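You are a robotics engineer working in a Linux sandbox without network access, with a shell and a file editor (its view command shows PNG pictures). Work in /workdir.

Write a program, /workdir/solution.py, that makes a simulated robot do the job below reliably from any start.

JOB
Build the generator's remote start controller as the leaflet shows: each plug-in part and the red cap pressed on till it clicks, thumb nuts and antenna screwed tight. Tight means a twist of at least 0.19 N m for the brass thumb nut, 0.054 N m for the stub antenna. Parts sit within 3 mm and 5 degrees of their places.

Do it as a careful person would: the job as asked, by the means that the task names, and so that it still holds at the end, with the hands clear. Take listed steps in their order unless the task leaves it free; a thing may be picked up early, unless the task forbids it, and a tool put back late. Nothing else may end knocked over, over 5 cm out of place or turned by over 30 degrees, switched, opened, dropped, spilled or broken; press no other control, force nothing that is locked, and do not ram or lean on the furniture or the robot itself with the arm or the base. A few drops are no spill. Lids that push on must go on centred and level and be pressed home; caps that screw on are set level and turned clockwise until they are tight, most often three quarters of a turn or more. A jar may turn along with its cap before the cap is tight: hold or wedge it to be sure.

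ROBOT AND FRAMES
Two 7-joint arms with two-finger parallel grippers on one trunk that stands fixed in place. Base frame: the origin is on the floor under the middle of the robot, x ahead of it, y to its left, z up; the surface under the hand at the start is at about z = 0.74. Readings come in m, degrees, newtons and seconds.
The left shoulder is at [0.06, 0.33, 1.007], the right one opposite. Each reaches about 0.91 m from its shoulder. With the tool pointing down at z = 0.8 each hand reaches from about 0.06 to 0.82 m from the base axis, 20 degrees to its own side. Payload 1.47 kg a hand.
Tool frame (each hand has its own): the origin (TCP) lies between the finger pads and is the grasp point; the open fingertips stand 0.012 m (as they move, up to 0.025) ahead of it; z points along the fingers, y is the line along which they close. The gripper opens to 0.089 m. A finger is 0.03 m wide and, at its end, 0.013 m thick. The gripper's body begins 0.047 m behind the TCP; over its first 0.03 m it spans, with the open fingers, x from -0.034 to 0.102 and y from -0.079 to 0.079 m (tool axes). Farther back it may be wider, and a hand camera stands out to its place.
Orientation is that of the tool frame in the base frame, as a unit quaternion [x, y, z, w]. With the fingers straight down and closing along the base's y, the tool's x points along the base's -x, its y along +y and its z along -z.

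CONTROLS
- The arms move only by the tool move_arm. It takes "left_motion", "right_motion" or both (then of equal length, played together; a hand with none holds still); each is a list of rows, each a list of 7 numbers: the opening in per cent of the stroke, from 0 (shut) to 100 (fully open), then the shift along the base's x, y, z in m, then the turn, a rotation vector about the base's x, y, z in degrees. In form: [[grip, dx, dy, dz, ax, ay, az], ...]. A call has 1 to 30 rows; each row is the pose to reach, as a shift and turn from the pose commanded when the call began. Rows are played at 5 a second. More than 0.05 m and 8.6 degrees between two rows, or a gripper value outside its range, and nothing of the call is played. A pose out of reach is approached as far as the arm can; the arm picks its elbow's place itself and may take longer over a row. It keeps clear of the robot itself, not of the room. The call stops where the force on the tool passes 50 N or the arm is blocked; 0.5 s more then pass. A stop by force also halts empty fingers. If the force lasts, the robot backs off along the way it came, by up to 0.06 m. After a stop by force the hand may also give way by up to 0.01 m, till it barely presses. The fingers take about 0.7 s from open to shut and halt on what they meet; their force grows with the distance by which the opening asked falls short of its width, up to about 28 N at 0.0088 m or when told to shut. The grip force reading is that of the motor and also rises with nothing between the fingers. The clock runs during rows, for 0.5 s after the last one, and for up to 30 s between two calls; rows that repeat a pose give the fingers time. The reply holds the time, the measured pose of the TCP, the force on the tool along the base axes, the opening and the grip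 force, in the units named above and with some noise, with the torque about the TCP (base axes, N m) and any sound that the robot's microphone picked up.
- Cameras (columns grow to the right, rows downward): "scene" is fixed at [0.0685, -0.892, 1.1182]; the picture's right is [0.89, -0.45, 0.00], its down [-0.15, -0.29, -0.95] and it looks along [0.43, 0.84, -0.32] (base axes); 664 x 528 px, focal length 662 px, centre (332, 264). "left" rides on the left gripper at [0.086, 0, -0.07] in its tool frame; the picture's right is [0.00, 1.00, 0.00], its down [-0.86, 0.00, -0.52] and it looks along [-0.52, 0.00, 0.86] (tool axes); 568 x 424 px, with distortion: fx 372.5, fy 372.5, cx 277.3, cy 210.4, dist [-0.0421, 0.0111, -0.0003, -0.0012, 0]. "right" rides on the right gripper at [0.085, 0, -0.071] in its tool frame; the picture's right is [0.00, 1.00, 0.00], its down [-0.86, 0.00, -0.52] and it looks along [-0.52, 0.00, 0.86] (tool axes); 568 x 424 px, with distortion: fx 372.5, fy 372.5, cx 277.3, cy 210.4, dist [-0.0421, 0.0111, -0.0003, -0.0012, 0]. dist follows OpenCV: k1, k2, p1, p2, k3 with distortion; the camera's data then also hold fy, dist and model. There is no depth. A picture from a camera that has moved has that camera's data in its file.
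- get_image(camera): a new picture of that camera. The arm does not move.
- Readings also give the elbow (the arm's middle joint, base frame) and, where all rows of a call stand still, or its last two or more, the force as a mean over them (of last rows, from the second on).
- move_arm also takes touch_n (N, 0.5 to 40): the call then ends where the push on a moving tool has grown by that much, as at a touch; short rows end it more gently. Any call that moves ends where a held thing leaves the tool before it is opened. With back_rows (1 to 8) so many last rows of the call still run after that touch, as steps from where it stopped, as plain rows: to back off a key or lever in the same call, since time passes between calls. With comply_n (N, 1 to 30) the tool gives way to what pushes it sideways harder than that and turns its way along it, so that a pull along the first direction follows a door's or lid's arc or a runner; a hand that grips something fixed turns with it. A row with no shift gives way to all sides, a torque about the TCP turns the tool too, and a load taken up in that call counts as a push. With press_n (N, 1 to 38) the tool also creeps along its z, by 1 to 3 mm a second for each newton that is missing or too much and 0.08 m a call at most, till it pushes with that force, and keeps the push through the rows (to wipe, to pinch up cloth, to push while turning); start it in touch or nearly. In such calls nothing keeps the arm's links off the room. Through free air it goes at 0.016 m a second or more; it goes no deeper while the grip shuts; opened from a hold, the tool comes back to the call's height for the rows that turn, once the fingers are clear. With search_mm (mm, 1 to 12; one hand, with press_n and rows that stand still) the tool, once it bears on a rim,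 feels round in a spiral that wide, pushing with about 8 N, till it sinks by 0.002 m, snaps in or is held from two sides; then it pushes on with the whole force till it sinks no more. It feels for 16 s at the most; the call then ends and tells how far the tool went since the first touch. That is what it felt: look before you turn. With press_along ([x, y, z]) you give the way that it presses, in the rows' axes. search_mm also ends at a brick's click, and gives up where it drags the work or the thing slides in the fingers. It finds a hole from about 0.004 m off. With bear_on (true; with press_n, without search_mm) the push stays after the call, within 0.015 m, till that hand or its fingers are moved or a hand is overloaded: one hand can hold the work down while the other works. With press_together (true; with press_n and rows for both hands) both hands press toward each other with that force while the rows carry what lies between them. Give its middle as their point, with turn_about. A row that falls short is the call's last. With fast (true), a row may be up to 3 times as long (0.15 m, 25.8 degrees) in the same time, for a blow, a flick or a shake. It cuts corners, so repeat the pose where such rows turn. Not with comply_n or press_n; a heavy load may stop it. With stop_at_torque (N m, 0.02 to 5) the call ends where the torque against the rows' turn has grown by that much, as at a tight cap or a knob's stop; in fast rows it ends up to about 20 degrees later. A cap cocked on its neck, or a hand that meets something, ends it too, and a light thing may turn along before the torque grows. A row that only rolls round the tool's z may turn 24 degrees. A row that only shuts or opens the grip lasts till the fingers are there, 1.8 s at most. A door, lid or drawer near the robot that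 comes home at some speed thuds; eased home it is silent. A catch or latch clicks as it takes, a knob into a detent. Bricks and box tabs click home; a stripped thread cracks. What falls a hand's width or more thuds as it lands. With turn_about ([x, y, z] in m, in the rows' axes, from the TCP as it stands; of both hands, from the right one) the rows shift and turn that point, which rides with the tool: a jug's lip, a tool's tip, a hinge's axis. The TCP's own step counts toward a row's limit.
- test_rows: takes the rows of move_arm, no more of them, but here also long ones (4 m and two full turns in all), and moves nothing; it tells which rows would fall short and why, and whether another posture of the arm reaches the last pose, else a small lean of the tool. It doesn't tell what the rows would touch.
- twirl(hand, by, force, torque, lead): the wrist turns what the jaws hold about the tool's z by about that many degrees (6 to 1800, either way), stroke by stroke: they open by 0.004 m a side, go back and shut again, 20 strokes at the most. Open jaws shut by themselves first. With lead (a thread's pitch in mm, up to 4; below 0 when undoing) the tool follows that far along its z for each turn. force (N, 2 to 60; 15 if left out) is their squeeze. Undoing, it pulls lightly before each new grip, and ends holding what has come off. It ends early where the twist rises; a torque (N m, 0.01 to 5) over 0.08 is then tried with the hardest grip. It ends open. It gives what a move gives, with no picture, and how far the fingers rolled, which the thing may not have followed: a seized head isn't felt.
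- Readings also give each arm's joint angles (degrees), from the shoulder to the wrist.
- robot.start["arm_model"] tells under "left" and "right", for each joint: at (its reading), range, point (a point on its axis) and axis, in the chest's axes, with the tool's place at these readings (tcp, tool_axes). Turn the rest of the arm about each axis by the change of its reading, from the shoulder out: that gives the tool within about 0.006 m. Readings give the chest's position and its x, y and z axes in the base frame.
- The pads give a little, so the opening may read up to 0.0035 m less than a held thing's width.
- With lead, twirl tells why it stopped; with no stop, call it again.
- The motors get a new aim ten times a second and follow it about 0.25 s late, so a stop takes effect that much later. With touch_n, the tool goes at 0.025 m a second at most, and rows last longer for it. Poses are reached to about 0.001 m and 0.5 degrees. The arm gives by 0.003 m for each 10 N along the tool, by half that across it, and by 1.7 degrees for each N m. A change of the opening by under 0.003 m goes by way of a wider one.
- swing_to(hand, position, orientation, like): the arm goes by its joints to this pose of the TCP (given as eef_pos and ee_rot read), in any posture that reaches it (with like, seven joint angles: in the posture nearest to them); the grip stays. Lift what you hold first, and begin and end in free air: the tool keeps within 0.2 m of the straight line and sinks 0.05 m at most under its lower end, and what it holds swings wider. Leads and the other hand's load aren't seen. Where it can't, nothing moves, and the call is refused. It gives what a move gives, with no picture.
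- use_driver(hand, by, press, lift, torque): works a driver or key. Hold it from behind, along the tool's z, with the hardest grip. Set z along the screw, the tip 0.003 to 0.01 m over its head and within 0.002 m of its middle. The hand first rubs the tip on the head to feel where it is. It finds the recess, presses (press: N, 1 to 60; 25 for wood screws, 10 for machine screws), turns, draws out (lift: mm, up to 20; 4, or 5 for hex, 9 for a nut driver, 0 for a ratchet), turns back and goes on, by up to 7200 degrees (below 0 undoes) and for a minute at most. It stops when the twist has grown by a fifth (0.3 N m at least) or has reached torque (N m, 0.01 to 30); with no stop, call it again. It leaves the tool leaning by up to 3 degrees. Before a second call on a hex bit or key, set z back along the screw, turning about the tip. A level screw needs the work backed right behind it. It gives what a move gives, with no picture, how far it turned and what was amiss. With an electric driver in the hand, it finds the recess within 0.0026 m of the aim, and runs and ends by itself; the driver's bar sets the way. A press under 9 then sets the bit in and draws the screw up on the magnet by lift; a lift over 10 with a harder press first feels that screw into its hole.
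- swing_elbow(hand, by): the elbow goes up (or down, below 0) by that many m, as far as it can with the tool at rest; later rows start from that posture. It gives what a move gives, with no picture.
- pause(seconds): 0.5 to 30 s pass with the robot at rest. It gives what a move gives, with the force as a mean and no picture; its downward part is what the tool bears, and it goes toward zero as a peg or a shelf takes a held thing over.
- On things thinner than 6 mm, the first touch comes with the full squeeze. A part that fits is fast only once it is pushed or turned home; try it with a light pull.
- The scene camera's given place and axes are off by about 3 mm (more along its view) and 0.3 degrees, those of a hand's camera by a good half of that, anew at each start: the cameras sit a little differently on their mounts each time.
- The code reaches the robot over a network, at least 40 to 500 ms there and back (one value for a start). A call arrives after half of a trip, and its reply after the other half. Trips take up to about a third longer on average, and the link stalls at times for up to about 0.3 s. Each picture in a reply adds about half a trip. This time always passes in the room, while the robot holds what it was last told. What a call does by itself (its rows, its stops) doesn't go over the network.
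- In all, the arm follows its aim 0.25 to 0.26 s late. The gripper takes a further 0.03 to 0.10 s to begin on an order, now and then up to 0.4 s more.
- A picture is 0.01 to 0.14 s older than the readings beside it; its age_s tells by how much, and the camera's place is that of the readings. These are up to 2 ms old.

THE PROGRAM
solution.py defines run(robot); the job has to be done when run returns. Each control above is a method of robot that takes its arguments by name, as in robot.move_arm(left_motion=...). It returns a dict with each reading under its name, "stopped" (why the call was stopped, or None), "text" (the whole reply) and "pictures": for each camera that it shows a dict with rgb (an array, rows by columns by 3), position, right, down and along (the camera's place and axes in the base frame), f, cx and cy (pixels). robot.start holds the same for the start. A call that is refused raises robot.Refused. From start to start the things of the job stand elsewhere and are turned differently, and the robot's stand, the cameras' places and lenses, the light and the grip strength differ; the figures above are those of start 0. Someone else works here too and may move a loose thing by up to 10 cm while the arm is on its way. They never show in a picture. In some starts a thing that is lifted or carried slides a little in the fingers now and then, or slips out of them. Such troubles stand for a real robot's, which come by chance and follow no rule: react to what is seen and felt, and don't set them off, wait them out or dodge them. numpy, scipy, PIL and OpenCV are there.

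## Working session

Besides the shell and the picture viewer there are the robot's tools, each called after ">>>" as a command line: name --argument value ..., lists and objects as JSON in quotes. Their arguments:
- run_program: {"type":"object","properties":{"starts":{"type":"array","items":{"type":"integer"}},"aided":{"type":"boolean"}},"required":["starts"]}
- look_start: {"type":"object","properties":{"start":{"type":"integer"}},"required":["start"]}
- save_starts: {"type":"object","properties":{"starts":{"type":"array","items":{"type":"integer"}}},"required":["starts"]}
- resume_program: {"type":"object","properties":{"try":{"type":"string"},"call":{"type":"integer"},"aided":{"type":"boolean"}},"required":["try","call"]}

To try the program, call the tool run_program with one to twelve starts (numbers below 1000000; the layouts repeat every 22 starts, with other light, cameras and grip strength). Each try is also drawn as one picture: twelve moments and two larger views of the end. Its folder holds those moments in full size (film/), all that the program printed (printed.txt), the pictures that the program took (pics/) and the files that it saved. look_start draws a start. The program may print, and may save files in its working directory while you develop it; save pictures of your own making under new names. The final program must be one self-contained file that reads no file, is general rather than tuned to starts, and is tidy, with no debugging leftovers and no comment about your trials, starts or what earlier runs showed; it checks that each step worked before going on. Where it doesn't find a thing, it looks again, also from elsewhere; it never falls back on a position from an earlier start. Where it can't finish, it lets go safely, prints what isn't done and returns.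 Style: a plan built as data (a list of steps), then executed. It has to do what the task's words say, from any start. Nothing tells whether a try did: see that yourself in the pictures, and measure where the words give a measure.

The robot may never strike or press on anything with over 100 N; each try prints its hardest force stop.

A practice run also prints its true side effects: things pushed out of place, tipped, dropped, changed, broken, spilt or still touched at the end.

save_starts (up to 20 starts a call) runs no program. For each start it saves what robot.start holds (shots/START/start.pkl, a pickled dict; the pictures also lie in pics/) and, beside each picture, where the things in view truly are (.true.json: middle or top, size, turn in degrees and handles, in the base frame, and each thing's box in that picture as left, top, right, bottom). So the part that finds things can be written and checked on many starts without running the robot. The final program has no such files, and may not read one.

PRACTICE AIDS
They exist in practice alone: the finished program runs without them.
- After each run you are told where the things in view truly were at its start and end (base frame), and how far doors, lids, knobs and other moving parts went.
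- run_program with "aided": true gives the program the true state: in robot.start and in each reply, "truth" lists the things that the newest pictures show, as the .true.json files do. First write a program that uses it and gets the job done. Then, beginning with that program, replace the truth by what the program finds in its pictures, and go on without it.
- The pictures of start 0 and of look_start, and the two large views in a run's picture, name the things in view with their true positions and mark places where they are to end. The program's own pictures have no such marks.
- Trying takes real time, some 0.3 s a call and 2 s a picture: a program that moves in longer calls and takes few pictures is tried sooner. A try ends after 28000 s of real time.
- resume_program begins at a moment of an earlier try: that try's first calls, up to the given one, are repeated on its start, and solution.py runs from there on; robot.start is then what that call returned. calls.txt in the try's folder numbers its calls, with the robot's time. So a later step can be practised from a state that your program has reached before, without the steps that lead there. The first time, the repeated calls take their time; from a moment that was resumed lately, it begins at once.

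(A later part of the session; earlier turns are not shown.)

```bash
cd /workdir; cat src/l_eyes.py src/m_hands.py
```

```text
# ---------------------------------------------------------------- finding things

class Lost(Trouble):
    """A thing is not where it was taken to be."""

    def __init__(self, thing):
        super().__init__(f'the {thing.name} is not where it was')
        self.thing = thing


class Eyes(Station):
    """Finds the things on the table and keeps track of them."""
    # points to look at (ahead of the base's middle, and to the arm's side), distances, elevations, and azimuths toward the other side
    SWEEP = [((-0.04, 0.2), 0.34, 62, 0), ((0.19, 0.2), 0.34, 60, 0), ((0.19, 0.42), 0.34, 60, 0), ((-0.04, 0.42), 0.34, 62, 0),
             ((0.0, 0.36), 0.34, 58, 90), ((0.2, 0.3), 0.33, 55, 70), ((0.16, 0.0), 0.28, 60, 60)]
    SECOND_SWEEP = [((-0.08, 0.1), 0.27, 70, 60), ((-0.05, 0.3), 0.27, 70, -50), ((-0.03, 0.52), 0.3, 65, -50), ((0.25, 0.5), 0.3, 60, -30),
                    ((0.3, 0.3), 0.3, 55, 10), ((0.13, 0.28), 0.27, 75, -40), ((0.28, 0.12), 0.28, 55, 30), ((0.08, 0.08), 0.26, 75, 0)]
    AROUND_BASE = [((0, 0), 0.26, 50, 0), ((0, 0), 0.25, 48, 90), ((0, 0), 0.26, 65, 165), ((0, 0), 0.27, 62, -50)]

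    def the(self, kind):
        return next((thing for thing in self.things if thing.kind is kind), None)

    def missing(self):
        """The kinds of the things that have yet to be found."""
        known = collections.Counter(thing.kind for thing in self.things)
        return [kind for kind in (BOARD, COVER, *PARTS) for _ in range(kind.count - known[kind])]

    def nearest_arm(self, point):
        return self.left if point[1] > 0 else self.right

    def on_table(self, points, inset=0.0):
        """Whether points lie over the part of the table that is in front of the leaflet or beside it."""
        x, y, _ = np.moveaxis(apply(inv(self.the(BASE).T), points), -1, 0)
        inside = (np.abs(x) < 0.6 - inset) & (y > inset - 0.155) & (y < 0.5 - inset)
        if self.the(LEAFLET):
            x, y, _ = np.moveaxis(apply(inv(self.the(LEAFLET).T), points), -1, 0)
            inside &= (y < -inset) | (np.abs(x) > 0.21 + inset)
        return inside

    def sweep(self, arm, stops):
        base = self.the(BASE).centre
        views = [self.look_at(arm, base + (ahead, aside * arm.side, 0), reach, elevation, -azimuth * arm.side)
                 for (ahead, aside), reach, elevation, azimuth in stops]
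        return [view for view in views if view]

    def find_base(self):
        views = [arm.first_view for arm in self.arms]
        for arm, x, y in ((self.right, 0.47, -0.03), (self.left, 0.47, 0.15), (self.right, 0.47, -0.2), (self.left, 0.6, 0.0)):
            views += filter(None, [self.look_at(arm, np.array([x, y, self.table]), 0.42, 68, 0)])
            for camera in (self.left.camera, self.right.camera):
                learn_colours(camera, [view for view in views if view.camera is camera])
            T, support = locate_large(BASE, [Evidence(view) for view in views], self.table, GRID[..., 0] > 0)
            if support > 0.33:
                self.things.append(Thing(BASE, T))
                return views
        raise Trouble('the base was not found')

    def find_large(self, kinds, views):
        evidence = [Evidence(view, self.lying()) for view in views]
        for kind in kinds:
            free = self.on_table(GRID) & (self.terrain().height(GRID, 5) < self.table + 2 * MM)
            T, support = locate_large(kind, evidence, self.table, free)
            if support > 0.25:
                self.things.append(Thing(kind, T))

    def find_missing(self, views, searched):
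        """Looks in the pictures for the things that have yet to be found."""
        self.find_large([kind for kind in self.missing() if kind.large], views)
        for dark in (False, True):
            wanted = [kind for kind in self.missing() if not kind.large and (kind.key == 'black') == dark]
            if wanted:
                self.things += find_parts(wanted, views, self.table, self.lying(), searched & self.on_table(GRID))

    def survey(self):
        """Finds the base, corrects the cameras by it, and finds everything else."""
        views = self.find_base()
        base = self.the(BASE)
        for arm in (self.right, self.left):
            wide, close = self.sweep(arm, self.SWEEP), self.sweep(arm, self.AROUND_BASE)
            base.T = calibrate(base.shape, base.T, close)
            balance_colours(arm.camera, base, close)
            views += wide
            base.views += close
            learn_colours(arm.camera, [view for view in views + close if view.camera is arm.camera])
        self.find_large((BOARD, COVER, LEAFLET, TRAY, PEG_BOARD), views)
        self.find_missing(views + base.views, True)
        if self.missing():
            self.search_everywhere(self.SECOND_SWEEP)

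    def search_everywhere(self, stops):
        self.find_missing([view for arm in sorted(self.arms, key=lambda arm: -arm.tool[0, 3]) for view in self.sweep(arm, stops)], True)

    def search_around(self, point):
        """Looks for what is missing within a hand's length of a point."""
        arm, count = self.nearest_arm(point), len(self.missing())
        views = []
        for stops in ((0, -70), (50, -130)):
            views += filter(None, [self.look_at(arm, point, 0.31, 68, azimuth * arm.side) for azimuth in stops])
            self.find_missing(views, np.linalg.norm(GRID[..., :2] - point[:2], axis=2) < 0.16)
            if len(self.missing()) < count:
                return

    def around(self, thing):
        """What may hide a thing."""
        hull = hull_near(thing.centre, self.lying(thing), thing.shape.radius + 0.04)
        held = [(solid, arm.tool @ arm.hold) for arm in self.arms if arm.load not in (None, thing) for solid in arm.load.shape.opaque]
        return Hull(hull.placed + held)

    def support(self, thing, views):
        found, total = edge_support(thing.shape, thing.T, views, self.around(thing))
        return found / (total + 10)

    def refit_level(self, thing, views):
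        thing.T = fit_edges(thing.shape, thing.T, views, (8, 6, 4, 3, 2, 2), self.around(thing), LEVEL)

    def close_views(self, arm, thing):
        """Pictures of a thing from close by, from the two sides on which it shows best."""
        reach = 0.175 + 0.7 * thing.shape.radius
        points = apply(thing.T, thing.shape.skin.points[::1 + len(thing.shape.skin.points) // 60])
        blocking = Hull([(solid, other.T) for other in self.lying(thing) for solid in other.shape.bulk
                         if np.linalg.norm(other.centre - thing.centre) < other.shape.radius + 0.05])
        outward = math.degrees(math.atan2(*(thing.centre - arm.kinematics.shoulder)[1::-1]))
        stops = list(itertools.product((52, 68), outward + np.arange(-120, 121, 30)))
        poses = np.array([arm.looking(thing.centre, reach, *stop) for stop in stops])
        postures, reached = arm.kinematics.inverse(poses)
        costs = np.array([3 * blocking.hides(points, (T @ arm.mount)[:3, 3], -MM).mean() + elevation / 100 + abs(azimuth - outward) / 600
                          for T, (elevation, azimuth) in zip(poses, stops)])
        costs[~reached | (arm.room(self.terrain(), postures) < self.SWING_ROOM)] = np.inf
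        views = []
        while len(views) < 2 and np.isfinite(costs.min()):
            best = costs.argmin()
            views += filter(None, [self.look_from(arm, poses[[best]])])
            costs += [max(0, 80 - abs(azimuth - stops[best][1])) / 60 for _, azimuth in stops]
            costs[best] = np.inf
        return views or list(filter(None, [self.look_at(arm, thing.centre, reach + 0.06, 45, outward)]))

    def neighbours(self, thing, reach):
        """The loose parts that come within a distance of a thing, the nearest first."""
        points = apply(thing.T, thing.shape.outside[::4])
        gaps = {other: np.linalg.norm(apply(other.T, other.shape.outside[::4])[:, None, :2] - points[:, :2], axis=2).min()
                for other in self.lying(thing) if not (other.fitted or other.kind.large) and distance(other.T, thing.T) < 0.3}
        return sorted([other for other in gaps if gaps[other] < reach], key=gaps.get)

    def refit_part(self, thing, views):
        """Measures a part afresh, and makes sure of what it is; tells whether the pictures show it."""
        evidence = [Evidence(view, self.lying(thing)) for view in views]
        under = firm_ground(self.table, self.lying())
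        alike = {other.kind: other for other in self.things if other.kind.key == thing.kind.key and not (other.sure or other.kind.large)}
        fits = {kind: locate_part(kind, apply(thing.T, thing.kind.key_point), evidence, under, self.around(thing))
                for kind in [thing.kind] + [kind for kind in alike if not (kind is thing.kind or thing.sure)]}
        kind = max(fits, key=lambda kind: fits[kind].merit * fits[kind].support)
        if not plausible(fits[kind]):
            return False
        if kind is not thing.kind:
            alike[kind].become(thing.kind)
            thing.become(kind)
        thing.T, thing.sure = fits[kind].T, fits[kind].support > 0.45
        return True

    def inspect(self, thing):
        """Measures a thing from close by, along with the parts next to it."""
        views = thing.views = self.close_views(self.nearest_arm(thing.centre), thing)
        if thing.kind.large:
            self.refit_level(thing, views)
            if self.support(thing, views) < 0.3:
                raise Lost(thing)
            return
        for other in self.neighbours(thing, 0.025):
            if not other.sure and all(view.shows(other.centre[None], None, 30)[0] for view in views):
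                self.refit_part(other, views)
        if not self.refit_part(thing, views):
            raise Lost(thing)

    def still_there(self, thing, view):
        """Whether a picture shows a thing where it was measured, as far as it can show it."""
        if thing.kind.large:
            return self.support(thing, [view]) > 0.25
        fit = assess(thing.shape, thing.T, [Evidence(view, self.lying(thing))])
        return fit.area < 120 or plausible(fit, 0.15)

    def rise(self, thing, seat, view):
        """How far a picture shows a part above its seat, or None if it is not there."""
        evidence, rises = [Evidence(view, self.lying(thing))], np.arange(-1, 18, 0.5) * MM
        poses = np.array([shift(z=rise) @ seat for rise in rises])
        best = full_merit(evidence, thing.shape, poses, 2).argmax()
        return rises[best] if plausible(assess(thing.shape, poses[best], evidence), 0.12) else None

# ---------------------------------------------------------------- taking things and putting them down

class Hands(Eyes):
    """Picks things up and puts them down."""
    HOVER = 45 * MM

    def free_spots(self, thing):
        """For each arm, level places with room around them, each with its worth; the last is for both arms."""
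        terrain, cover = self.terrain(thing), self.the(COVER)
        points = GRID[::5, ::5].reshape(-1, 3) + self.table * Z
        points = [points[self.on_table(points, 0.075)]]
        if self.the(TRAY):
            points.append(apply(self.the(TRAY).T, MM * np.array([(x, y, TRAY_TOP) for x in (-70, 0, 70) for y in (-39, 39)])))
        if cover and cover.fitted:
            points.append(apply(cover.T, MM * np.array([(x, y, COVER_TOP) for x in (-10, 10) for y in (-50, 50)])))
        points, ring = np.vstack(points), np.array([heading(a) for a in range(0, 360, 30)])
        rises = [terrain.height(points[:, None] + radius * ring, 22).max(1) - points[:, 2] for radius in (0.012, 0.035, 0.06, 0.085)]
        room = -0.3 * sum(rise > 3 * MM for rise in rises) - 0.5 * (rises[1] > 0.5 * MM)
        room[rises[0] > 0.5 * MM] = -np.inf
        outs = {arm: points[:, :2] - arm.kinematics.shoulder[:2] for arm in self.arms}
        reaches = {arm: np.linalg.norm(out, axis=1) for arm, out in outs.items()}
        shared = np.argmax(0.02 * room - np.maximum(*reaches.values()))
        spots = {}
        for arm, out in outs.items():
            worth = room - 5 * np.maximum(np.abs(reaches[arm] - 0.45) - 0.05, 0) - 0.5 * np.abs(np.arctan2(out[:, 1], out[:, 0]))
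            spots[arm] = []
            while len(spots[arm]) < 3 and np.isfinite(worth.max()):
                spots[arm].append((points[worth.argmax()], worth.max()))
                worth[np.linalg.norm(points - points[worth.argmax()], axis=1) < 0.07] = -np.inf
            spots[arm].append((points[shared], room[shared] - 0.3))
        return spots

    def plan_staging(self, thing, goals, most_lean):
        def safety(grip):
            return min(grip.firmness, 1) + min(grip.slack / (3 * MM), 1) if grip else 0

        plan = functools.partial(staging_grip, self.arms, self.terrain(thing), thing, self.free_spots(thing), goals, most_lean)
        grip = plan()
        for gap in (4, 8, 13) if tilt_of(thing.T) > 135 else ():
            if safety(grip) < 1.75:
                grip = max(grip, plan(gap=gap * MM), key=safety)
        if not grip or grip.firmness < FIRM or grip.slack < 2 * MM:
            grip = max(grip, plan(rough=True), key=safety)
        return grip

    def lies_on(self, other, thing):
        points = apply(thing.T, thing.shape.outside[::2])
        return other.centre[2] > thing.centre[2] + 3 * MM and np.mean(Terrain(0.0, [other]).height(points) > points[:, 2]) > 0.08

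    def set_aside(self, thing, goals=(), most_lean=0, depth=2):
        """Lays a part that has been measured on a free spot, or else the part that is in its way."""
        covered = [other for other in self.neighbours(thing, 3 * MM) if self.lies_on(other, thing)]
        grip = None if covered and depth else self.plan_staging(thing, goals, most_lean)
        if grip:
            thing.moves += 1
            self.take(thing, grip)
            self.put_down(grip.arm, grip.goal)
            return
        in_the_way = covered or self.neighbours(thing, 0.025)
        if not (in_the_way and depth):
            raise Trouble(f'the {thing.name} cannot be gripped where it lies')
        self.inspect(in_the_way[0])
        self.set_aside(in_the_way[0], depth=depth - 1)

    def take(self, thing, grip):
        """Closes the fingers on a thing and lifts it."""
        arm, tool = grip.arm, grip.start @ grip.pose
        out = unit(Z - tool[2, 1] * tool[:3, 1])
        rise = apply(thing.T, thing.shape.corners)[:, 2].max() - apply(tool, finger_sweep(round(grip.width / MM), 2))[:, 2].min()
        near = shift(*min(rise + 4 * MM, 20 * MM) * out) @ tool
        if abs(arm.opening - grip.width - 2 * grip.slack) > MM:
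            arm.set_opening(grip.width + 2 * grip.slack)
        self.approach(arm, shift(z=max(0.025, rise - 0.012)) @ near, tool)
        if not self.still_there(thing, arm.picture()):
            raise Lost(thing)
        arm.settle(near, touch_n=6 if rise > 0.03 else None)
        arm.move(tool, speed=0.025, touch_n=5)
        if distance(arm.tool, tool) > 2.5 * MM:
            raise Trouble(f'the fingers met something on their way down to the {thing.name}')
        arm.set_opening(0)
        if not -6 * MM < arm.gap - grip.width < 3 * MM or arm.gap < 3 * MM:
            arm.set_opening(grip.width + 2 * grip.slack)
            raise Trouble(f'the fingers did not close on the {thing.name} as they should')
        arm.load, arm.hold, arm.source = thing, inv(grip.pose), grip.start
        arm.hold[:3, 3] += (inv(arm.tool) @ tool)[:3, 3] * (1, 0, 1)
        arm.move_by(self.HOVER * Z, speed=0.08)
        self.check_load(arm)

    def check_load(self, arm):
        """Makes sure that the fingers still hold their load."""
        thing = arm.load
        thing.T = arm.tool @ arm.hold
        if arm.gap < 3 * MM:
            arm.load = None
            raise Lost(thing)

    def bring(self, arm, goal, above):
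        """Carries the load to some height above a pose."""
        self.approach(arm, shift(z=above) @ goal @ inv(arm.hold), goal @ inv(arm.hold))
        self.check_load(arm)

    def put_down(self, arm, goal):
        """Lowers the load till it bears, and lets go."""
        self.bring(arm, goal, 0.035)
        self.measure_hold(arm)
        arm.move(shift(z=-0.005) @ goal @ inv(arm.hold), speed=0.02, touch_n=2)
        self.check_load(arm)
        self.release(arm, 3 * MM)

    def release(self, arm, slack):
        """Lets go of the load and lifts the fingers off it."""
        thing = arm.load
        thing.T, arm.load = arm.tool @ arm.hold, None
        arm.set_opening(arm.gap + 2 * slack)
        self.withdraw(arm)

    def withdraw(self, arm):
        arm.move_by(self.HOVER * Z, speed=0.1)

    def measure_hold(self, arm):
        """Looks where the load sits between the fingers."""
        view, thing = arm.picture(), arm.load
        self.check_load(arm)
        fit = locate_held(thing.shape, thing.T, [Evidence(view, self.lying(), in_hand=True)], arm.tool[:3, :3])
        arm.hold, thing.T = inv(arm.tool) @ fit.T, fit.T
```

```bash
cd /workdir; cat src/n_job.py; cat x_dev.py x_all.py mk.sh lg.sh
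```

```text
# ---------------------------------------------------------------- the job

# action: how the thing goes on; host and seat (mm): where; entry (mm): how far above its seat it first meets the host;
# lean: how far the tool may lean on it; torque (N m): how tight it is screwed
Step = collections.namedtuple('Step', 'action kind host seat entry lean torque', defaults=(0, None))

PLAN = [
    Step('set_on', BOARD, BASE, (0, 0, POST_TOP), 19),
    *[Step('screw', NUT, BASE, (a * BOARD_STUD, 0, POST_TOP + BOARD_TOP), 17, torque=0.27) for a in SIDES],
    *[Step('plug', FUSES[colour], BOARD, (x, 0, SOCKET_TOP), 11.2, 55) for colour, x in FUSE_X.items()],
    *[Step('plug', BLOCKS[colour], BOARD, (x, FRONT_Y, SOCKET_TOP), 8, 15) for colour, x in BLOCK_X.items()],
    *[Step('plug', MODULES[colour], BOARD, (x, FRONT_Y, SOCKET_TOP), 7.2, 15) for colour, x in MODULE_X.items()],
    *[Step('plug', RELAY, BOARD, (x, RELAY_Y, SOCKET_TOP), 8, 15) for x in RELAY_X],
    Step('set_on', COVER, BASE, (0, 0, PLATE_TOP), 21, 35),
    *[Step('screw', NUT, BASE, (a * EAR_STUD, 0, PLATE_TOP + EAR_TOP), 17, torque=0.27) for a in SIDES],
    Step('plug', CAP, COVER, (*CAP_STEM, 75), 10, 10),
    Step('screw', ANTENNA, COVER, (*ANTENNA_STUD, 72.8), 11, torque=0.085),
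]


class Job(Hands):
    """Carries out the steps of the plan."""
    TRIES = 8
    THREAD = 7 * MM

    def seat(self, step):
        return self.the(step.host).T @ shift(*np.multiply(step.seat, MM))

    def goals(self, step):
        """The poses in which the thing may be let go."""
        return shift(z=self.THREAD * (step.kind is NUT) + 2 * MM * step.kind.large) @ self.seat(step) @ step.kind.symmetries

    def choose(self, kind):
        """The loose thing of a kind that is the easiest to take; it is looked for if none is known."""
        for stops in (self.SWEEP, self.SECOND_SWEEP, None):
            things = [thing for thing in self.things if thing.kind is kind and not thing.fitted]
            if things:
                return min(things, key=lambda thing: tilt_of(thing.T) / 100 + distance(thing.T, self.the(BASE).T))
            if stops:
                self.search_everywhere(stops)
        raise Trouble(f'no {kind.name} was found')

    def in_the_way(self, step):
        """The loose parts that lie where a step needs room."""
        if step.action == 'plug' and step.kind is not CAP:
            return [thing for thing in self.neighbours(Thing(step.kind, self.seat(step)), 0.015) if thing.kind is not step.kind]
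        return [thing for thing in self.neighbours(Thing(step.kind, self.seat(step)), 0.02) if thing.kind is not step.kind
                and thing.centre[2] > self.seat(step)[2, 3] - 0.03]

    def fetch(self, step):
        """Clears the seat and takes the thing, after laying it better if need be; returns the grip."""
        for _ in range(8):
            blockers = self.in_the_way(step)
            thing = blockers[0] if blockers else self.choose(step.kind)
            self.inspect(thing)
            if blockers:
                self.set_aside(thing)
            elif thing.kind is step.kind:
                grip = self.plan_direct(thing, step)
                if grip:
                    self.take(thing, grip)
                    return grip
                if thing.kind.large:
                    raise Trouble(f'the {thing.name} is out of reach')
                self.set_aside(thing, self.goals(step), step.lean)
        raise Trouble(f'the {step.kind.name} could not be laid so as to be gripped')

    def plan_direct(self, thing, step):
        if any(self.lies_on(other, thing) for other in self.neighbours(thing, 3 * MM)) and not thing.kind.large:
            return None
        grip = direct_grip(self.arms, self.terrain(thing), thing, self.goals(step), step.lean)
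        return grip if grip and grip.firmness > FIRM else None

    def aim(self, step, grip):
        """Brings the load just over its seat, measuring it on the way; returns the pose that it is to take."""
        arm = grip.arm
        goal = self.seat(step) @ pose((inv(self.seat(step)) @ grip.goal)[:3, :3])
        clear = 0.065 if step.kind is COVER else max(step.entry * MM + 0.012, 0.025)
        self.bring(arm, goal, clear + 0.012)
        for _ in range(3):
            aimed = shift(z=clear) @ goal
            arm.move(aimed @ inv(arm.hold), speed=0.08, rest=1)
            self.measure_hold(arm)
            if distance(arm.load.T, aimed) < 2.5 * MM and angle_between(arm.load.T, aimed) < 4:
                break
        arm.settle(shift(z=step.entry * MM + 0.003) @ goal @ inv(arm.hold), speed=0.06, touch_n=8 if step.kind is COVER else None)
        return goal

    def height(self, arm, goal):
        """How far the load is above a pose."""
        self.check_load(arm)
        return arm.load.T[2, 3] - goal[2, 3]

    def start(self, step, grip, depth, force):
        """Lowers the load into or over what takes it, feeling about if need be, till it is within `depth` of its seat."""
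        arm, arm.clicked = grip.arm, False
        for _ in range(3):
            goal = self.aim(step, grip)
            arm.move(shift(z=-0.003) @ goal @ inv(arm.hold), speed=0.015, touch_n=3.5)
            if self.height(arm, goal) > depth and not arm.clicked:
                arm.press(force, search_mm=4)
            if self.height(arm, goal) <= depth or arm.clicked:
                return goal
            self.withdraw(arm)
        raise Trouble(f'the {step.kind.name} did not find its seat')

    def set_on(self, step, grip):
        """Lowers the board or the cover over its studs."""
        thing, goal = grip.arm.load, self.start(step, grip, 2.5 * MM, 10)
        self.release(grip.arm, 3 * MM)
        thing.T = goal
        self.inspect(thing)
        if distance(thing.T, goal) > 2.5 * MM or angle_between(thing.T, goal) > 2:
            raise Trouble(f'the {thing.name} is not in its place')
        return thing

    def plug(self, step, grip):
        """Presses a part into its socket till it clicks."""
        arm, thing = grip.arm, grip.arm.load
        goal = self.start(step, grip, (step.entry - 2.5) * MM, 10)
        for force in (15, 22, 30):
            if not arm.clicked:
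                arm.press(force)
        self.release(arm, 2 * MM)
        for _ in range(3):
            rise = self.rise(thing, goal, arm.picture())
            if rise is None:
                raise Lost(thing)
            thing.T = shift(z=rise * (not arm.clicked)) @ goal
            if arm.clicked and rise < 2.5 * MM:
                return thing
            self.push_home(arm, thing)
        raise Trouble(f'the {thing.name} did not click')

    def push_home(self, arm, thing):
        """Presses on the top of a part with the shut fingers."""
        top = apply(thing.T, thing.shape.high * Z)
        tools = np.array([pose(thing.T[:3, :3] @ tool_axes(heading(yaw), 0), top + fingertip(0) * Z) for yaw in range(0, 360, 90)])
        tool = tools[np.argmax(arm.ease(self.terrain(), tools) - angle_between(tools, arm.tool) / 360)]
        arm.set_opening(0)
        self.approach(arm, shift(z=0.035) @ tool, tool)
        arm.move(shift(z=-0.004) @ tool, speed=0.02, touch_n=4)
        for force in (20, 35):
            arm.press(force)
            if arm.clicked:
                break
        arm.opening = 0.04
        self.withdraw(arm)

    def roll_range(self, arm, tool, width):
        """How many degrees the open fingers can roll either way from a pose: counter-clockwise and clockwise."""
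        terrain, limits = self.terrain(), []
        for side in (1, -1):
            angles = np.arange(0, 86, 2)
            tools = np.array([nudge(tool, [0, 0, 0, 0, 0, math.radians(side * a)]) for a in angles])
            free = terrain.room(apply(tools, finger_sweep(width, 2)), 3, FINE) > 1.9 * MM
            free &= terrain.room(apply(tools, palm_outline(width)), 1, (3,)) > 2.9 * MM
            free &= np.abs(arm.joints[6] - side * angles) < 165
            limits.append(angles[max(np.argmin(np.r_[free, False]) - 1, 0)])
        return limits

    def run_down(self, arm, step, goal):
        """Turns a nut down its stud in strokes as long as the room beside it allows, and then tight."""
        width = arm.gap
        wide, squeeze = width + 5 * MM, width - 4 * MM
        upright = align(arm.tool[:3, 2], -Z) @ arm.tool[:3, :3]
        tools = [pose(upright, goal[:3, 3] + (fingertip(width) + tips * MM) * Z) for tips in (4, 6, 8)]
        tool = max(tools, key=lambda tool: min(sum(self.roll_range(arm, tool, round(width / MM))), 60))
        back, forth = self.roll_range(arm, tool, round(width / MM))
        span = max(back + forth, 16)
        rolls = np.linspace(0, -math.radians(span), 1 + math.ceil(span / 23))
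        angles = np.r_[rolls, rolls[-1], rolls[::-1]]
        openings = np.where(np.arange(len(angles)) <= len(rolls), squeeze, wide)
        repeats = 30 // len(angles)
        arm.move(nudge(arm.tool, [0, 0, 0, 0, 0, -math.radians(forth)]), stop_at_torque=0.1)
        arm.set_opening(wide)
        for _ in range(math.ceil(12 * 360 / span / repeats)):
            arm.move(nudge(tool, [0, 0, 0, 0, 0, math.radians(back)]))
            arm.play(np.tile(angles[:, None] * np.r_[0, 0, 0, Z], (repeats, 1)), np.tile(openings, repeats), stop_at_torque=0.1)
            if arm.stopped:
                for _ in range(2):
                    arm.set_opening(wide)
                    arm.move(nudge(tool, [0, 0, 0, 0, 0, math.radians(min(back, 20) - 2)]))
                    if arm.tighten(min(span, 40) - 6, step.torque):
                        return True
        return False

    def screw(self, step, grip):
        """Sets a nut or the antenna on its stud and turns it tight."""
        arm, thing = grip.arm, grip.arm.load
        goal, width = self.start(step, grip, self.THREAD + 2.5 * MM, 8), arm.gap
        try:
            if thing.kind is NUT:
                tight = self.run_down(arm, step, goal)
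            else:
                tight = any(arm.tighten(1500, step.torque, lead=0.7) for _ in range(5))
        finally:
            arm.load, thing.T = None, goal
            arm.set_opening(width + 6 * MM)
            self.withdraw(arm)
        rise = self.rise(thing, goal, arm.picture())
        if rise is None:
            raise Lost(thing)
        if rise > 2.5 * MM or not tight:
            raise Trouble(f'the {thing.name} did not get tight')
        return thing

    def recover(self, trouble):
        """Gets the hands empty and clear after some trouble, and looks for what has gone missing."""
        if isinstance(trouble, Lost):
            self.things.remove(trouble.thing)
        for arm in self.arms:
            if arm.tool[2, 3] < self.table + 0.2:
                self.withdraw(arm)
            if arm.load:
                self.check_load(arm)
                self.put_down(arm, arm.source)
        if isinstance(trouble, Lost):
            self.search_around(np.r_[trouble.thing.centre[:2], self.table])

    def finish(self):
        """Leaves the hands empty and clear."""
        try:
            self.recover(None)
            for arm in self.arms:
                self.park(arm)
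        except Trouble as trouble:
            print(f'The arms are not parked: {trouble}')

    def carry_out(self, step):
        trouble = None
        for _ in range(self.TRIES):
            try:
                if trouble:
                    self.recover(trouble)
                getattr(self, step.action)(step, self.fetch(step)).fitted = True
                return
            except Trouble as next_trouble:
                trouble = next_trouble
                print(f'{step.kind.name}: {trouble}')
        raise trouble


def run(robot):
    job, left = Job(robot), list(PLAN)
    try:
        job.survey()
        while left:
            job.carry_out(left[0])
            left.pop(0)
    except Trouble as trouble:
        print(f'Stopped: {trouble}. Not done: ' + ', '.join(step.kind.name for step in left))
    job.finish()

# ======================= development harness
import time,json,os,pickle,traceback
cv2.setNumThreads(1)
LOG=open('log.txt','w')
T0=time.time()
def log(*a):
    print(*a,file=LOG,flush=True)
np.set_printoptions(precision=4,suppress=True,linewidth=200)
START=int(os.getcwd().split('start')[-1].split('_')[0]) if 'start' in os.getcwd() else 0
KINDS={k.name:k for k in [BOARD,COVER,RELAY,NUT,CAP,ANTENNA,*FUSES.values(),*BLOCKS.values(),*MODULES.values()]}
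class Spy:
    """logs every call"""
    def __init__(s,robot):
        s.robot=robot; s.Refused=robot.Refused; s.start=robot.start; s.n=0; s.truths=[]; s.truth=robot.start.get('truth'); s.pics=[]; s.last=robot.start
    def __getattr__(s,name):
        f=getattr(s.robot,name)
        def g(**kw):
            s.n+=1
            h=kw.get('hand') or kw.get('camera') or ('left' if 'left_motion' in kw else 'right')
            if h=='scene': h='right'
            try: r=f(**kw)
            except s.Refused as e:
                log(s.n,name,'REFUSED',e); raise
            if name!='get_image': s.last=r
            extra=[l for l in r['text'].split('\n') if l.strip() and not l.startswith(('left_','right_','chest','time_s','left j','right j'))]
            opts={k:(np.round(v,3).tolist() if not isinstance(v,(str,bool)) else v) for k,v in kw.items() if 'motion' not in k and k not in('hand','camera','position','orientation','like')}
            rows=kw.get(h+'_motion')
            if rows: opts['n']=len(rows); opts['to']=[round(rows[-1][0])]+np.round(np.array(rows[-1][1:])*[1e3,1e3,1e3,1,1,1],1).tolist()
            if name=='get_image':
                log(s.n,'pic',h[0])
                s.pics.append((s.n,h,s.last[h+'_finger_gap']))
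                if r.get('truth') is not None: s.truth=r['truth']; s.truths.append((s.n,r['truth']))
            else:
                log(s.n,name[:5],h[0],r['time_s'],opts or '','p',(np.array(r[h+'_eef_pos'])*1e3).round(1).tolist(),'F',list(r[h+'_contact_force']),'T',list(r[h+'_torque']),'g',round(r[h+'_finger_gap']*1e3,1),r[h+'_grasp_force'],*[e.replace('the commanded pose now lies on the row\'s line, as far along as the tool got','').replace('the force on the tool changed by as much as was asked','TOUCH') for e in extra])
            return r
        return g
def saved_truth():
    th={}
    for c in ['scene','left','right']:
        for t in json.load(open(f'/workdir/shots/{START%22}/pics/000_{c}.true.json'))['things']: th[(t['name'],tuple(t['centre']))]=t
    return list(th.values())
def rough_world(st):
    """things from the saved truth, upright guesses"""
    for t in saved_truth():
        k=KINDS[t['name']]
        R=rot(Z,t['yaw'])@rot(Y,t['tilt'])
        st.things.append(Thing(k,pose(R,t['centre'])@shift(*-k.shape.middle)))
    cover=[t for t in st.things if t.kind is COVER][0]
    c=cover.centre
    base=Thing(BASE,pose(rot(Z,-90),(c[0]-0.235,c[1],0.74)))
    st.things+=[base,Thing(LEAFLET,pose(rot(Z,-90),(c[0]+0.10,c[1],0.74))),Thing(TRAY,base.T@shift(0.32,0.01))]
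    return base
BYNAME={k.name:k for k in [BASE,TRAY,PEG_BOARD,LEAFLET,BOARD,COVER,*PARTS]}
def mm(T): return (step_between(np.eye(4),T)*np.r_[[1000]*3,[57.3]*3]).round(2).tolist()
def save(S,spy,tag):
    st=dict(n=spy.n,table=S.table,things=[(t.name,t.T,t.fitted) for t in S.things],start=spy.first,
            arms=[(a.camera.fix,a.camera.balance,a.camera.room,a.mount,a.opening,S.things.index(a.load) if a.load else None,a.hold) for a in S.arms])
    pickle.dump(st,open(f'/workdir/states/{START}_{tag}.pkl','wb')); log('SAVED',tag,'call',spy.n)
def restore(robot,tag,cls):
    st=pickle.load(open(f'/workdir/states/{START}_{tag}.pkl','rb'))
    spy=Spy(robot); now=spy.start; spy.start=spy.first=st['start']; S=cls(spy); spy.n=st['n']
    S.table=st['table']; S.things=[]
    for n,T,f in st['things']: S.things.append(Thing(BYNAME[n],T)); S.things[-1].fitted=S.things[-1].sure=f
    r=robot.pause(seconds=0.5); spy.n+=1; spy.last=r
    for a,(fix,bal,room,mount,op,load,hold) in zip(S.arms,st['arms']):
        a.camera.fix,a.camera.balance,a.camera.room,a.mount,a.opening,a.hold=fix,bal,room,mount,op,hold
        a.camera.materials=material_densities(bal); a.load=None if load is None else S.things[load]; a.read(r)
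    return spy,S
def known_world(robot,cls):
    spy=Spy(robot); spy.first=robot.start; S=cls(spy); C=pickle.load(open('/workdir/cal.pkl','rb'))[START]
    S.table=0.74
    S.things=[Thing(BYNAME[n],T) for n,T in C['things']+pickle.load(open('/workdir/parts.pkl','rb'))[START]]
    for a in S.arms:
        a.camera.fix,a.camera.balance=C[a.name][1:]
        learn_colours(a.camera,[View(robot.start['pictures'][a.name],a.camera)])
    return spy,S
def seat(kind,k=0):
    if kind is RELAY: return shift(RELAY_X[k]*MM,RELAY_Y*MM,SOCKET_TOP*MM)
    for D,Xs,y in ((FUSES,FUSE_X,0),(BLOCKS,BLOCK_X,FRONT_Y),(MODULES,MODULE_X,FRONT_Y)):
        for c,kk in D.items():
            if kk is kind: return shift(Xs[c]*MM,y*MM,SOCKET_TOP*MM)
def shot(view,things,tag,scale=2):
    im=cv2.resize(view.rgb[...,::-1],None,fx=scale,fy=scale,interpolation=cv2.INTER_CUBIC)
    for k,t in enumerate(things):
        s,T=t.shape,t.T
        seen=s.edges_seen(apply(inv(T),view.eye)); P=s.edges.points[seen]; d=s.edges.spans[seen]*0.25
        ok=view.shows(apply(T,P))
        a=(view.project(apply(T,P-d))+0.5)*scale-0.5; b=(view.project(apply(T,P+d))+0.5)*scale-0.5
        for p,q in zip(a[ok],b[ok]): cv2.line(im,tuple((p*16).astype(int)),tuple((q*16).astype(int)),(255,255,0) if k==0 else (255,0,255),1,cv2.LINE_AA,4)
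    c=((view.project(things[0].centre)+0.5)*scale).astype(int); h=150 if not things[0].kind.large else 2000
    cv2.imwrite(f'o_{tag}.jpg',im[max(c[1]-h,0):max(c[1]+h,10),max(c[0]-h,0):max(c[0]+h,10)][::-1,::-1] if 0<c[0]<1100 and 0<c[1]<840 else im)
def vs_truth(spy,thing):
    c=[t for t in spy.truth or () if t['name']==thing.name]
    if not c: return ''
    t=min(c,key=lambda t:np.linalg.norm(t['centre']-thing.centre))
    return f"TRUTH d {((thing.centre-t['centre'])*1e3).round(1).tolist()} tilt {tilt_of(thing.T):.0f}/{t['tilt']} yaw {yaw_of(thing.T):.0f}/{t['yaw']:.0f}"
class Dev(Job):
    """the job with logs and overlays"""
    def n(s): return s.left.robot.n
    def vs(s,thing): return vs_truth(s.left.robot,thing)
    def inspect(s,thing):
        T=thing.T; t0=time.process_time()
        try: Job.inspect(s,thing)
        finally:
            sup=s.support(thing,thing.views) if thing.kind.large else assess(thing.shape,thing.T,[Evidence(v,s.lying(thing)) for v in thing.views]).support
            log('INSPECT',thing.name,'at',(thing.centre*1e3).round().tolist(),'tilt',round(float(tilt_of(thing.T)),1),'moved',round(float(distance(T,thing.T))*1e3,1),'support',round(float(sup),2),'cpu',round(time.process_time()-t0),s.vs(thing))
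            for k,v in enumerate(thing.views): shot(v,[thing],f'{s.n():03d}_insp{k}')
    def take(s,thing,grip):
        log('TAKE',thing.name,grip.arm.name,'tilt',round(180-float(tilt_of(grip.start@grip.pose))),round(180-float(tilt_of(grip.goal@grip.pose))),'firm',round(grip.firmness,2),'slack',grip.slack,'width',grip.width,'goal',mm(grip.goal)[:3],round(float(tilt_of(grip.goal))))
        Job.take(s,thing,grip)
    def still_there(s,thing,view):
        ok=Job.still_there(s,thing,view)
        if not thing.kind.large:
            f=assess(thing.shape,thing.T,[Evidence(view,s.lying(thing))]); log('THERE',ok,round(float(f.area)),round(float(f.odds),1),round(float(f.support),2),s.vs(thing))
        else: log('THERE',ok,round(s.support(thing,[view]),2),s.vs(thing))
        return ok
    def rise(s,thing,seat,view):
        r=Job.rise(s,thing,seat,view); t=Thing(thing.kind,shift(z=r or 0)@seat)
        f=assess(t.shape,t.T,[Evidence(view,s.lying(thing))]); log('RISE',r if r is None else round(r*1e3,1),round(float(f.area)),round(float(f.odds),1),round(float(f.support),2),s.vs(t))
        shot(view,[t],f'{s.n():03d}_rise'); return r
    def measure_hold(s,arm):
        h=arm.hold; pic=arm.picture; views=[]
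        arm.picture=lambda:(views.append(pic()),views[-1])[1]
        try: Job.measure_hold(s,arm)
        finally: del arm.picture
        t=arm.load; f=assess(t.shape,t.T,[Evidence(views[0],s.lying(),True)])
        log('HOLD',(step_between(h@shift(*t.shape.middle),arm.hold@shift(*t.shape.middle))*np.r_[[1000]*3,[57.3]*3]).round(1).tolist(),round(float(f.area)),round(float(f.odds),1),round(float(f.support),2),s.vs(t)); shot(views[0],[t],f'{s.n():03d}_hold')
    def height(s,arm,goal):
        h=Job.height(s,arm,goal); log('HEIGHT',round(h*1e3,1),'off',((arm.load.T[:2,3]-goal[:2,3])*1e3).round(1)); return h
    def release(s,arm,slack):
        log('RELEASE',arm.load.name,mm(arm.tool@arm.hold)); Job.release(s,arm,slack)
    def recover(s,trouble):
        log('RECOVER',trouble); Job.recover(s,trouble)
def do_steps(S,spy,steps):
    for k in steps:
        step=PLAN[k]; log('=== STEP',k,step.kind.name,'cpu',round(time.process_time()))
        try: S.carry_out(step)
        except Trouble as e: log('GAVE UP',e); print('GAVE UP',k,e); S.recover(None)
        save(S,spy,f's{k}')
    S.finish()
def guarded(f):
    def run(robot):
        try: f(robot)
        except Exception: log(traceback.format_exc()); print(traceback.format_exc()[-600:])
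    return run
@guarded
def run(robot):
    spy=Spy(robot); spy.first=robot.start; S=Dev(spy); k=-1
    try:
        S.survey(); log('SURVEYED',spy.last['time_s'],'cpu',round(time.process_time()),'missing',[k.name for k in S.missing()]); save(S,spy,'s-1')
        for k,step in enumerate(PLAN):
            log('=== STEP',k,step.kind.name,'cpu',round(time.process_time())); S.carry_out(step); save(S,spy,f's{k}')
        print('ALL DONE')
    except Trouble as e: log('GAVE UP',e); print('GAVE UP',k,e)
    S.finish()
#!/bin/bash
cd /workdir
( echo "import os; os.environ['OMP_NUM_THREADS']=os.environ['OPENBLAS_NUM_THREADS']='1'"; cat src/[a-y]_*.py x_dev.py "$@" ) > solution.py
python3 -m py_compile solution.py && wc -l solution.py
#!/bin/bash
# lg.sh RUN FROM TO : short log lines
awk -v a=$2 -v b=$3 '$1 ~ /^[0-9]+$/ {n=$1} n>=a && n<=b' runs/$1/log.txt | grep -vE "^[0-9]+ pic" | sed -E "s/'stop_at_torque'/sat/; s/; the commanded pose is now the measured one//; s/'press_along': \[0, 0, -1\], //; s/move_ /mv /; s/'//g; s/, / /g; s/stopped in row ([0-9]+) \((left|right) hand\)/STOP\1/; s/the (left|right) tool went since the first touch/went/; s/it sank and bears again or is held from two sides/sank/; s/-?0\.0 /0 /g" | cut -c1-${4:-215}
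```

```bash
cd /workdir; grep -n "=== STEP\|GAVE\|RECOVER\|RISE" runs/021_start134/log.txt | head -40; awk '/=== STEP 1 /,/=== STEP 2 /' runs/021_start134/log.txt | grep -v " pic " | sed -E "s/'stop_at_torque'/sat/; s/; the commanded pose is now the measured one//; s/'press_along': \[0, 0, -1\], //; s/move_ /mv /; s/'//g; s/, / /g; s/stopped in row ([0-9]+) \((left|right) hand\)/STOP\1/" | cut -c1-200 | awk 'NR<30 || NR>75'
```

```text
74:=== STEP 0 circuit board cpu 155
142:=== STEP 1 brass thumb nut cpu 182
236:RISE 1.5 516 2.0 0.51 TRUTH d [-2.2, -0.1, 0.9] tilt 0/0 yaw -89/-162
238:=== STEP 2 brass thumb nut cpu 194
282:RISE 6.5 504 1.6 0.58 TRUTH d [0.1, -0.1, -0.1] tilt 0/0 yaw 76/141
283:RECOVER the brass thumb nut did not get tight
304:RECOVER the brass thumb nut is not where it was
332:RECOVER the brass thumb nut is not where it was
362:RECOVER the brass thumb nut is not where it was
388:RECOVER the brass thumb nut is not where it was
418:RECOVER the left arm did not get where it was sent
420:RECOVER the brass thumb nut is not where it was
448:GAVE UP the brass thumb nut is not where it was
449:RECOVER None
=== STEP 1 brass thumb nut cpu 182
125 swing r 270.7  p [300.2 -450.2 1040.5] F [0.1 -0.2 0.3] T [0.01 -0.02 0.01] g 31.1 0.1
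126 swing l 276.9  p [540.4 116.0 845.8] F [-0.4 0.2 0.2] T [-0.02 -0.02 0.0] g 31.5 0.0
127 mv l 277.7 {n: 1 to: [36 0.0 0.0 0.0 0.0 0.0 0.0]} p [540.3 116.2 846.0] F [-0.1 0.6 0.0] T [-0.01 0.01 0.03] g 31.5 0.0
129 swing l 283.9  p [567.1 127.3 845.5] F [0.4 0.6 0.1] T [0.01 -0.01 0.03] g 31.5 0.0
130 mv l 284.7 {n: 1 to: [36 0.0 0.0 0.0 0.0 0.0 0.0]} p [567.2 127.3 845.7] F [-0.3 -0.2 -0.2] T [0.01 -0.01 0.01] g 31.5 0.1
INSPECT brass thumb nut at [558.0 109.0 759.0] tilt 0.0 moved 1.2 support 0.56 cpu 6 TRUTH d [-1.3 -0.4 0.2] tilt 0/0 yaw -8/108
TAKE brass thumb nut left tilt 0 0 firm 1.67 slack 0.006 width 0.024 goal [492.78 36.88 777.2] 0
132 mv l 292.8 {n: 1 to: [40 0.0 0.0 0.0 0.0 0.0 0.0]} p [567.2 127.3 845.7] F [0.2 0.0 -0.1] T [-0.02 0.01 0.02] g 35.3 0.0
133 swing l 295.4  p [557.3 108.6 820.6] F [0.3 0.2 0.1] T [-0.02 -0.02 -0.01] g 35.3 0.0
THERE True 512 2.2 0.27 TRUTH d [-1.3 -0.4 0.2] tilt 0/0 yaw -8/108
135 mv l 297.5 {n: 2 to: [40 1.2 -0.3 -25.4 0.2 -0.3 0.3]} p [558.7 107.0 796.3] F [0.4 -0.1 0.6] T [0.01 -0.02 0.01] g 35.3 0.0
136 mv l 298.3 {n: 1 to: [40 -1.1 1.6 -0.9 -0.3 0.3 -0.3]} p [557.9 109.0 795.1] F [0.1 0.0 0.5] T [-0.02 0.05 -0.01] g 35.3 0.1
137 mv l 299.5 {touch_n: 5 n: 3 to: [40 -0.3 -0.4 -14.4 0.2 0.2 0.2]} p [556.9 109.4 780.0] F [0.9 -0.2 0.3] T [0.01 0.0 0.01] g 35.3 0.1
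138 mv l 300.5 {n: 1 to: [0 0.0 0.0 0.0 0.0 0.0 0.0]} p [557.1 109.6 780.2] F [0.3 0.9 0.6] T [0.03 -0.04 -0.01] g 24.7 23.2
139 mv l 301.8 {n: 3 to: [0 0.0 0.0 45.0 0.0 0.0 0.0]} p [555.6 110.2 825.7] F [0.9 0.7 -1.0] T [0.01 -0.02 0.02] g 24.7 23.4
140 swing l 305.0  p [492.8 35.7 839.5] F [0.1 0.6 0.1] T [0.01 0.01 -0.01] g 24.7 23.3
141 mv l 306.1 {n: 2 to: [0 -0.0 0.2 -12.2 -0.0 0.2 0.1]} p [493.1 37.2 826.6] F [-0.6 -0.5 0.2] T [0.03 -0.03 -0.01] g 24.7 22.2
HOLD [0.5 -0.3 0.1 -0.5 1.9 0.0] 499 1.9 0.6 TRUTH d [-1.2 -1.1 -0.3] tilt 2/1 yaw -89/-138
143 mv l 308.3 {n: 1 to: [0 1.0 -0.3 -8.3 -1.9 0.3 -0.3]} p [493.0 36.3 818.2] F [-0.1 0.5 -0.4] T [-0.02 -0.01 -0.01] g 24.7 23.0
144 mv l 310.3 {touch_n: 3.5 n: 8 to: [0 0.3 -0.2 -22.8 0.1 -0.0 0.1]} p [495.1 35.9 804.1] F [0.0 0.7 0.4] T [0.02 -0.01 0.02] g 24.7 23.1 STOP7: TOUCH; 
HEIGHT 5.7 off [ 1.8 -0.2]
HEIGHT 5.7 off [ 1.8 -0.2]
145 mv l 311.4 {sat: 0.1 n: 2 to: [0 0.0 0.0 0.0 -0.0 -0.0 -16.0]} p [494.7 35.9 804.0] F [2.7 -0.3 -0.5] T [-0.01 0.02 0.04] g 24.7 22.9
146 mv l 312.4 {n: 1 to: [33 0.0 0.0 0.0 0.0 0.0 0.0]} p [493.5 35.2 803.9] F [0.2 0.5 0.7] T [-0.02 -0.01 0.0] g 30.2 0.1
147 mv l 313.9 {n: 4 to: [33 -0.7 1.7 -4.8 1.9 -0.5 27.8]} p [493.0 37.4 799.9] F [-0.3 0.4 -0.2] T [0.0 0.03 -0.02] g 30.2 0.0
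148 mv l 323.0 {sat: 0.1 n: 28 to: [33 0.0 0.0 0.0 0.0 0.0 0.0]} p [493.7 37.9 798.5] F [0.6 -0.4 -0.3] T [0.03 0.05 0.0] g 30.2 0.0
149 mv l 323.8 {n: 1 to: [33 -0.9 -1.0 0.6 -0.1 -0.1 0.2]} p [492.8 36.8 799.9] F [-0.5 -0.2 -0.2] T [0.0 0.03 0.03] g 30.2 0.0
150 mv l 332.4 {sat: 0.1 n: 28 to: [33 0.0 0.0 0.0 0.0 0.0 0.0]} p [492.5 36.3 799.8] F [2.2 -0.5 -0.2] T [-0.03 -0.03 -0.01] g 30.2 1.1
197 twirl l 557.9 {by: 22 force: 15 torque: 0.27} p [494.6 37.4 799.0] F [-1.1 1.1 -0.5] T [0.01 0.04 0.02] g 38.0 0.0 fingers rolled: 22.0 strokes: 1
198 mv l 559.0 {n: 1 to: [33 0.0 0.0 0.0 0.0 0.0 0.0]} p [494.6 37.4 799.1] F [-0.5 -0.3 0.0] T [0.01 -0.01 -0.01] g 29.8 0.1
199 mv l 560.2 {n: 3 to: [33 -1.8 -0.5 -0.0 -0.2 -0.0 21.8]} p [492.8 36.0 799.1] F [0.1 0.6 0.5] T [0.02 0.01 0.0] g 29.8 0.1
200 twirl l 566.0 {by: 22 force: 15 torque: 0.27} p [494.7 36.6 799.6] F [0.2 0.0 1.0] T [0.0 0.03 0.0] g 37.2 0.2 fingers rolled: 22.0 strokes: 1
201 mv l 567.5 {n: 4 to: [33 -1.9 0.3 -0.5 -0.0 0.0 24.3]} p [492.7 36.4 797.8] F [1.9 -0.2 -0.3] T [-0.01 0.0 -0.02] g 29.9 1.0
202 mv l 569.1 {sat: 0.1 n: 28 to: [33 0.0 0.0 0.0 0.0 0.0 0.0]} p [494.7 39.1 797.3] F [1.4 -1.3 0.1] T [-0.03 0.05 0.0] g 24.8 13.0 STOP4: the torque grew by the amount asked
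203 mv l 570.1 {n: 1 to: [33 0.0 0.0 0.0 0.0 0.0 0.0]} p [494.3 39.6 797.8] F [0.1 0.3 -0.4] T [0.0 -0.02 -0.03] g 30.0 0.2
204 mv l 571.1 {n: 2 to: [33 -1.5 -2.7 1.3 0.4 0.4 10.3]} p [493.3 36.7 799.0] F [-0.3 -0.3 -0.3] T [0.0 -0.02 0.03] g 30.0 0.1
205 twirl l 583.8 {by: 22 force: 15 torque: 0.27} p [494.9 38.6 799.4] F [-1.5 1.5 -0.7] T [0.02 0.08 0.01] g 38.0 0.0 fingers rolled: 22.0 strokes: 2
206 mv l 584.9 {n: 1 to: [33 0.0 0.0 0.0 0.0 0.0 0.0]} p [495.1 38.5 799.5] F [-0.1 -0.2 -0.6] T [-0.05 0.01 0.03] g 30.0 0.1
207 mv l 586.1 {n: 3 to: [33 -2.3 -1.6 -0.4 -0.0 0.2 22.3]} p [492.5 36.7 799.5] F [0.3 0.2 1.0] T [0.0 -0.04 0.01] g 30.3 0.4
208 twirl l 598.0 {by: 22 force: 15 torque: 0.27} p [494.4 37.9 799.9] F [-2.1 0.7 0.3] T [0.03 0.05 -0.01] g 37.4 0.0 fingers rolled: 8.0 strokes: 2 stopped: the twist at the wrist rose to the torque
209 mv l 599.0 {n: 1 to: [35 0.0 0.0 0.0 0.0 0.0 0.0]} p [495.4 37.9 800.5] F [-0.5 -0.2 0.4] T [0.01 -0.01 0.02] g 30.2 0.0
210 mv l 600.3 {n: 3 to: [35 0.0 0.0 45.0 0.0 0.0 0.0]} p [496.1 38.6 844.9] F [0.0 -0.3 0.5] T [0.0 0.01 -0.02] g 30.2 0.0
RISE 1.5 516 2.0 0.51 TRUTH d [-2.2 -0.1 0.9] tilt 0/0 yaw -89/-162
SAVED s1 call 211
=== STEP 2 brass thumb nut cpu 194
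```

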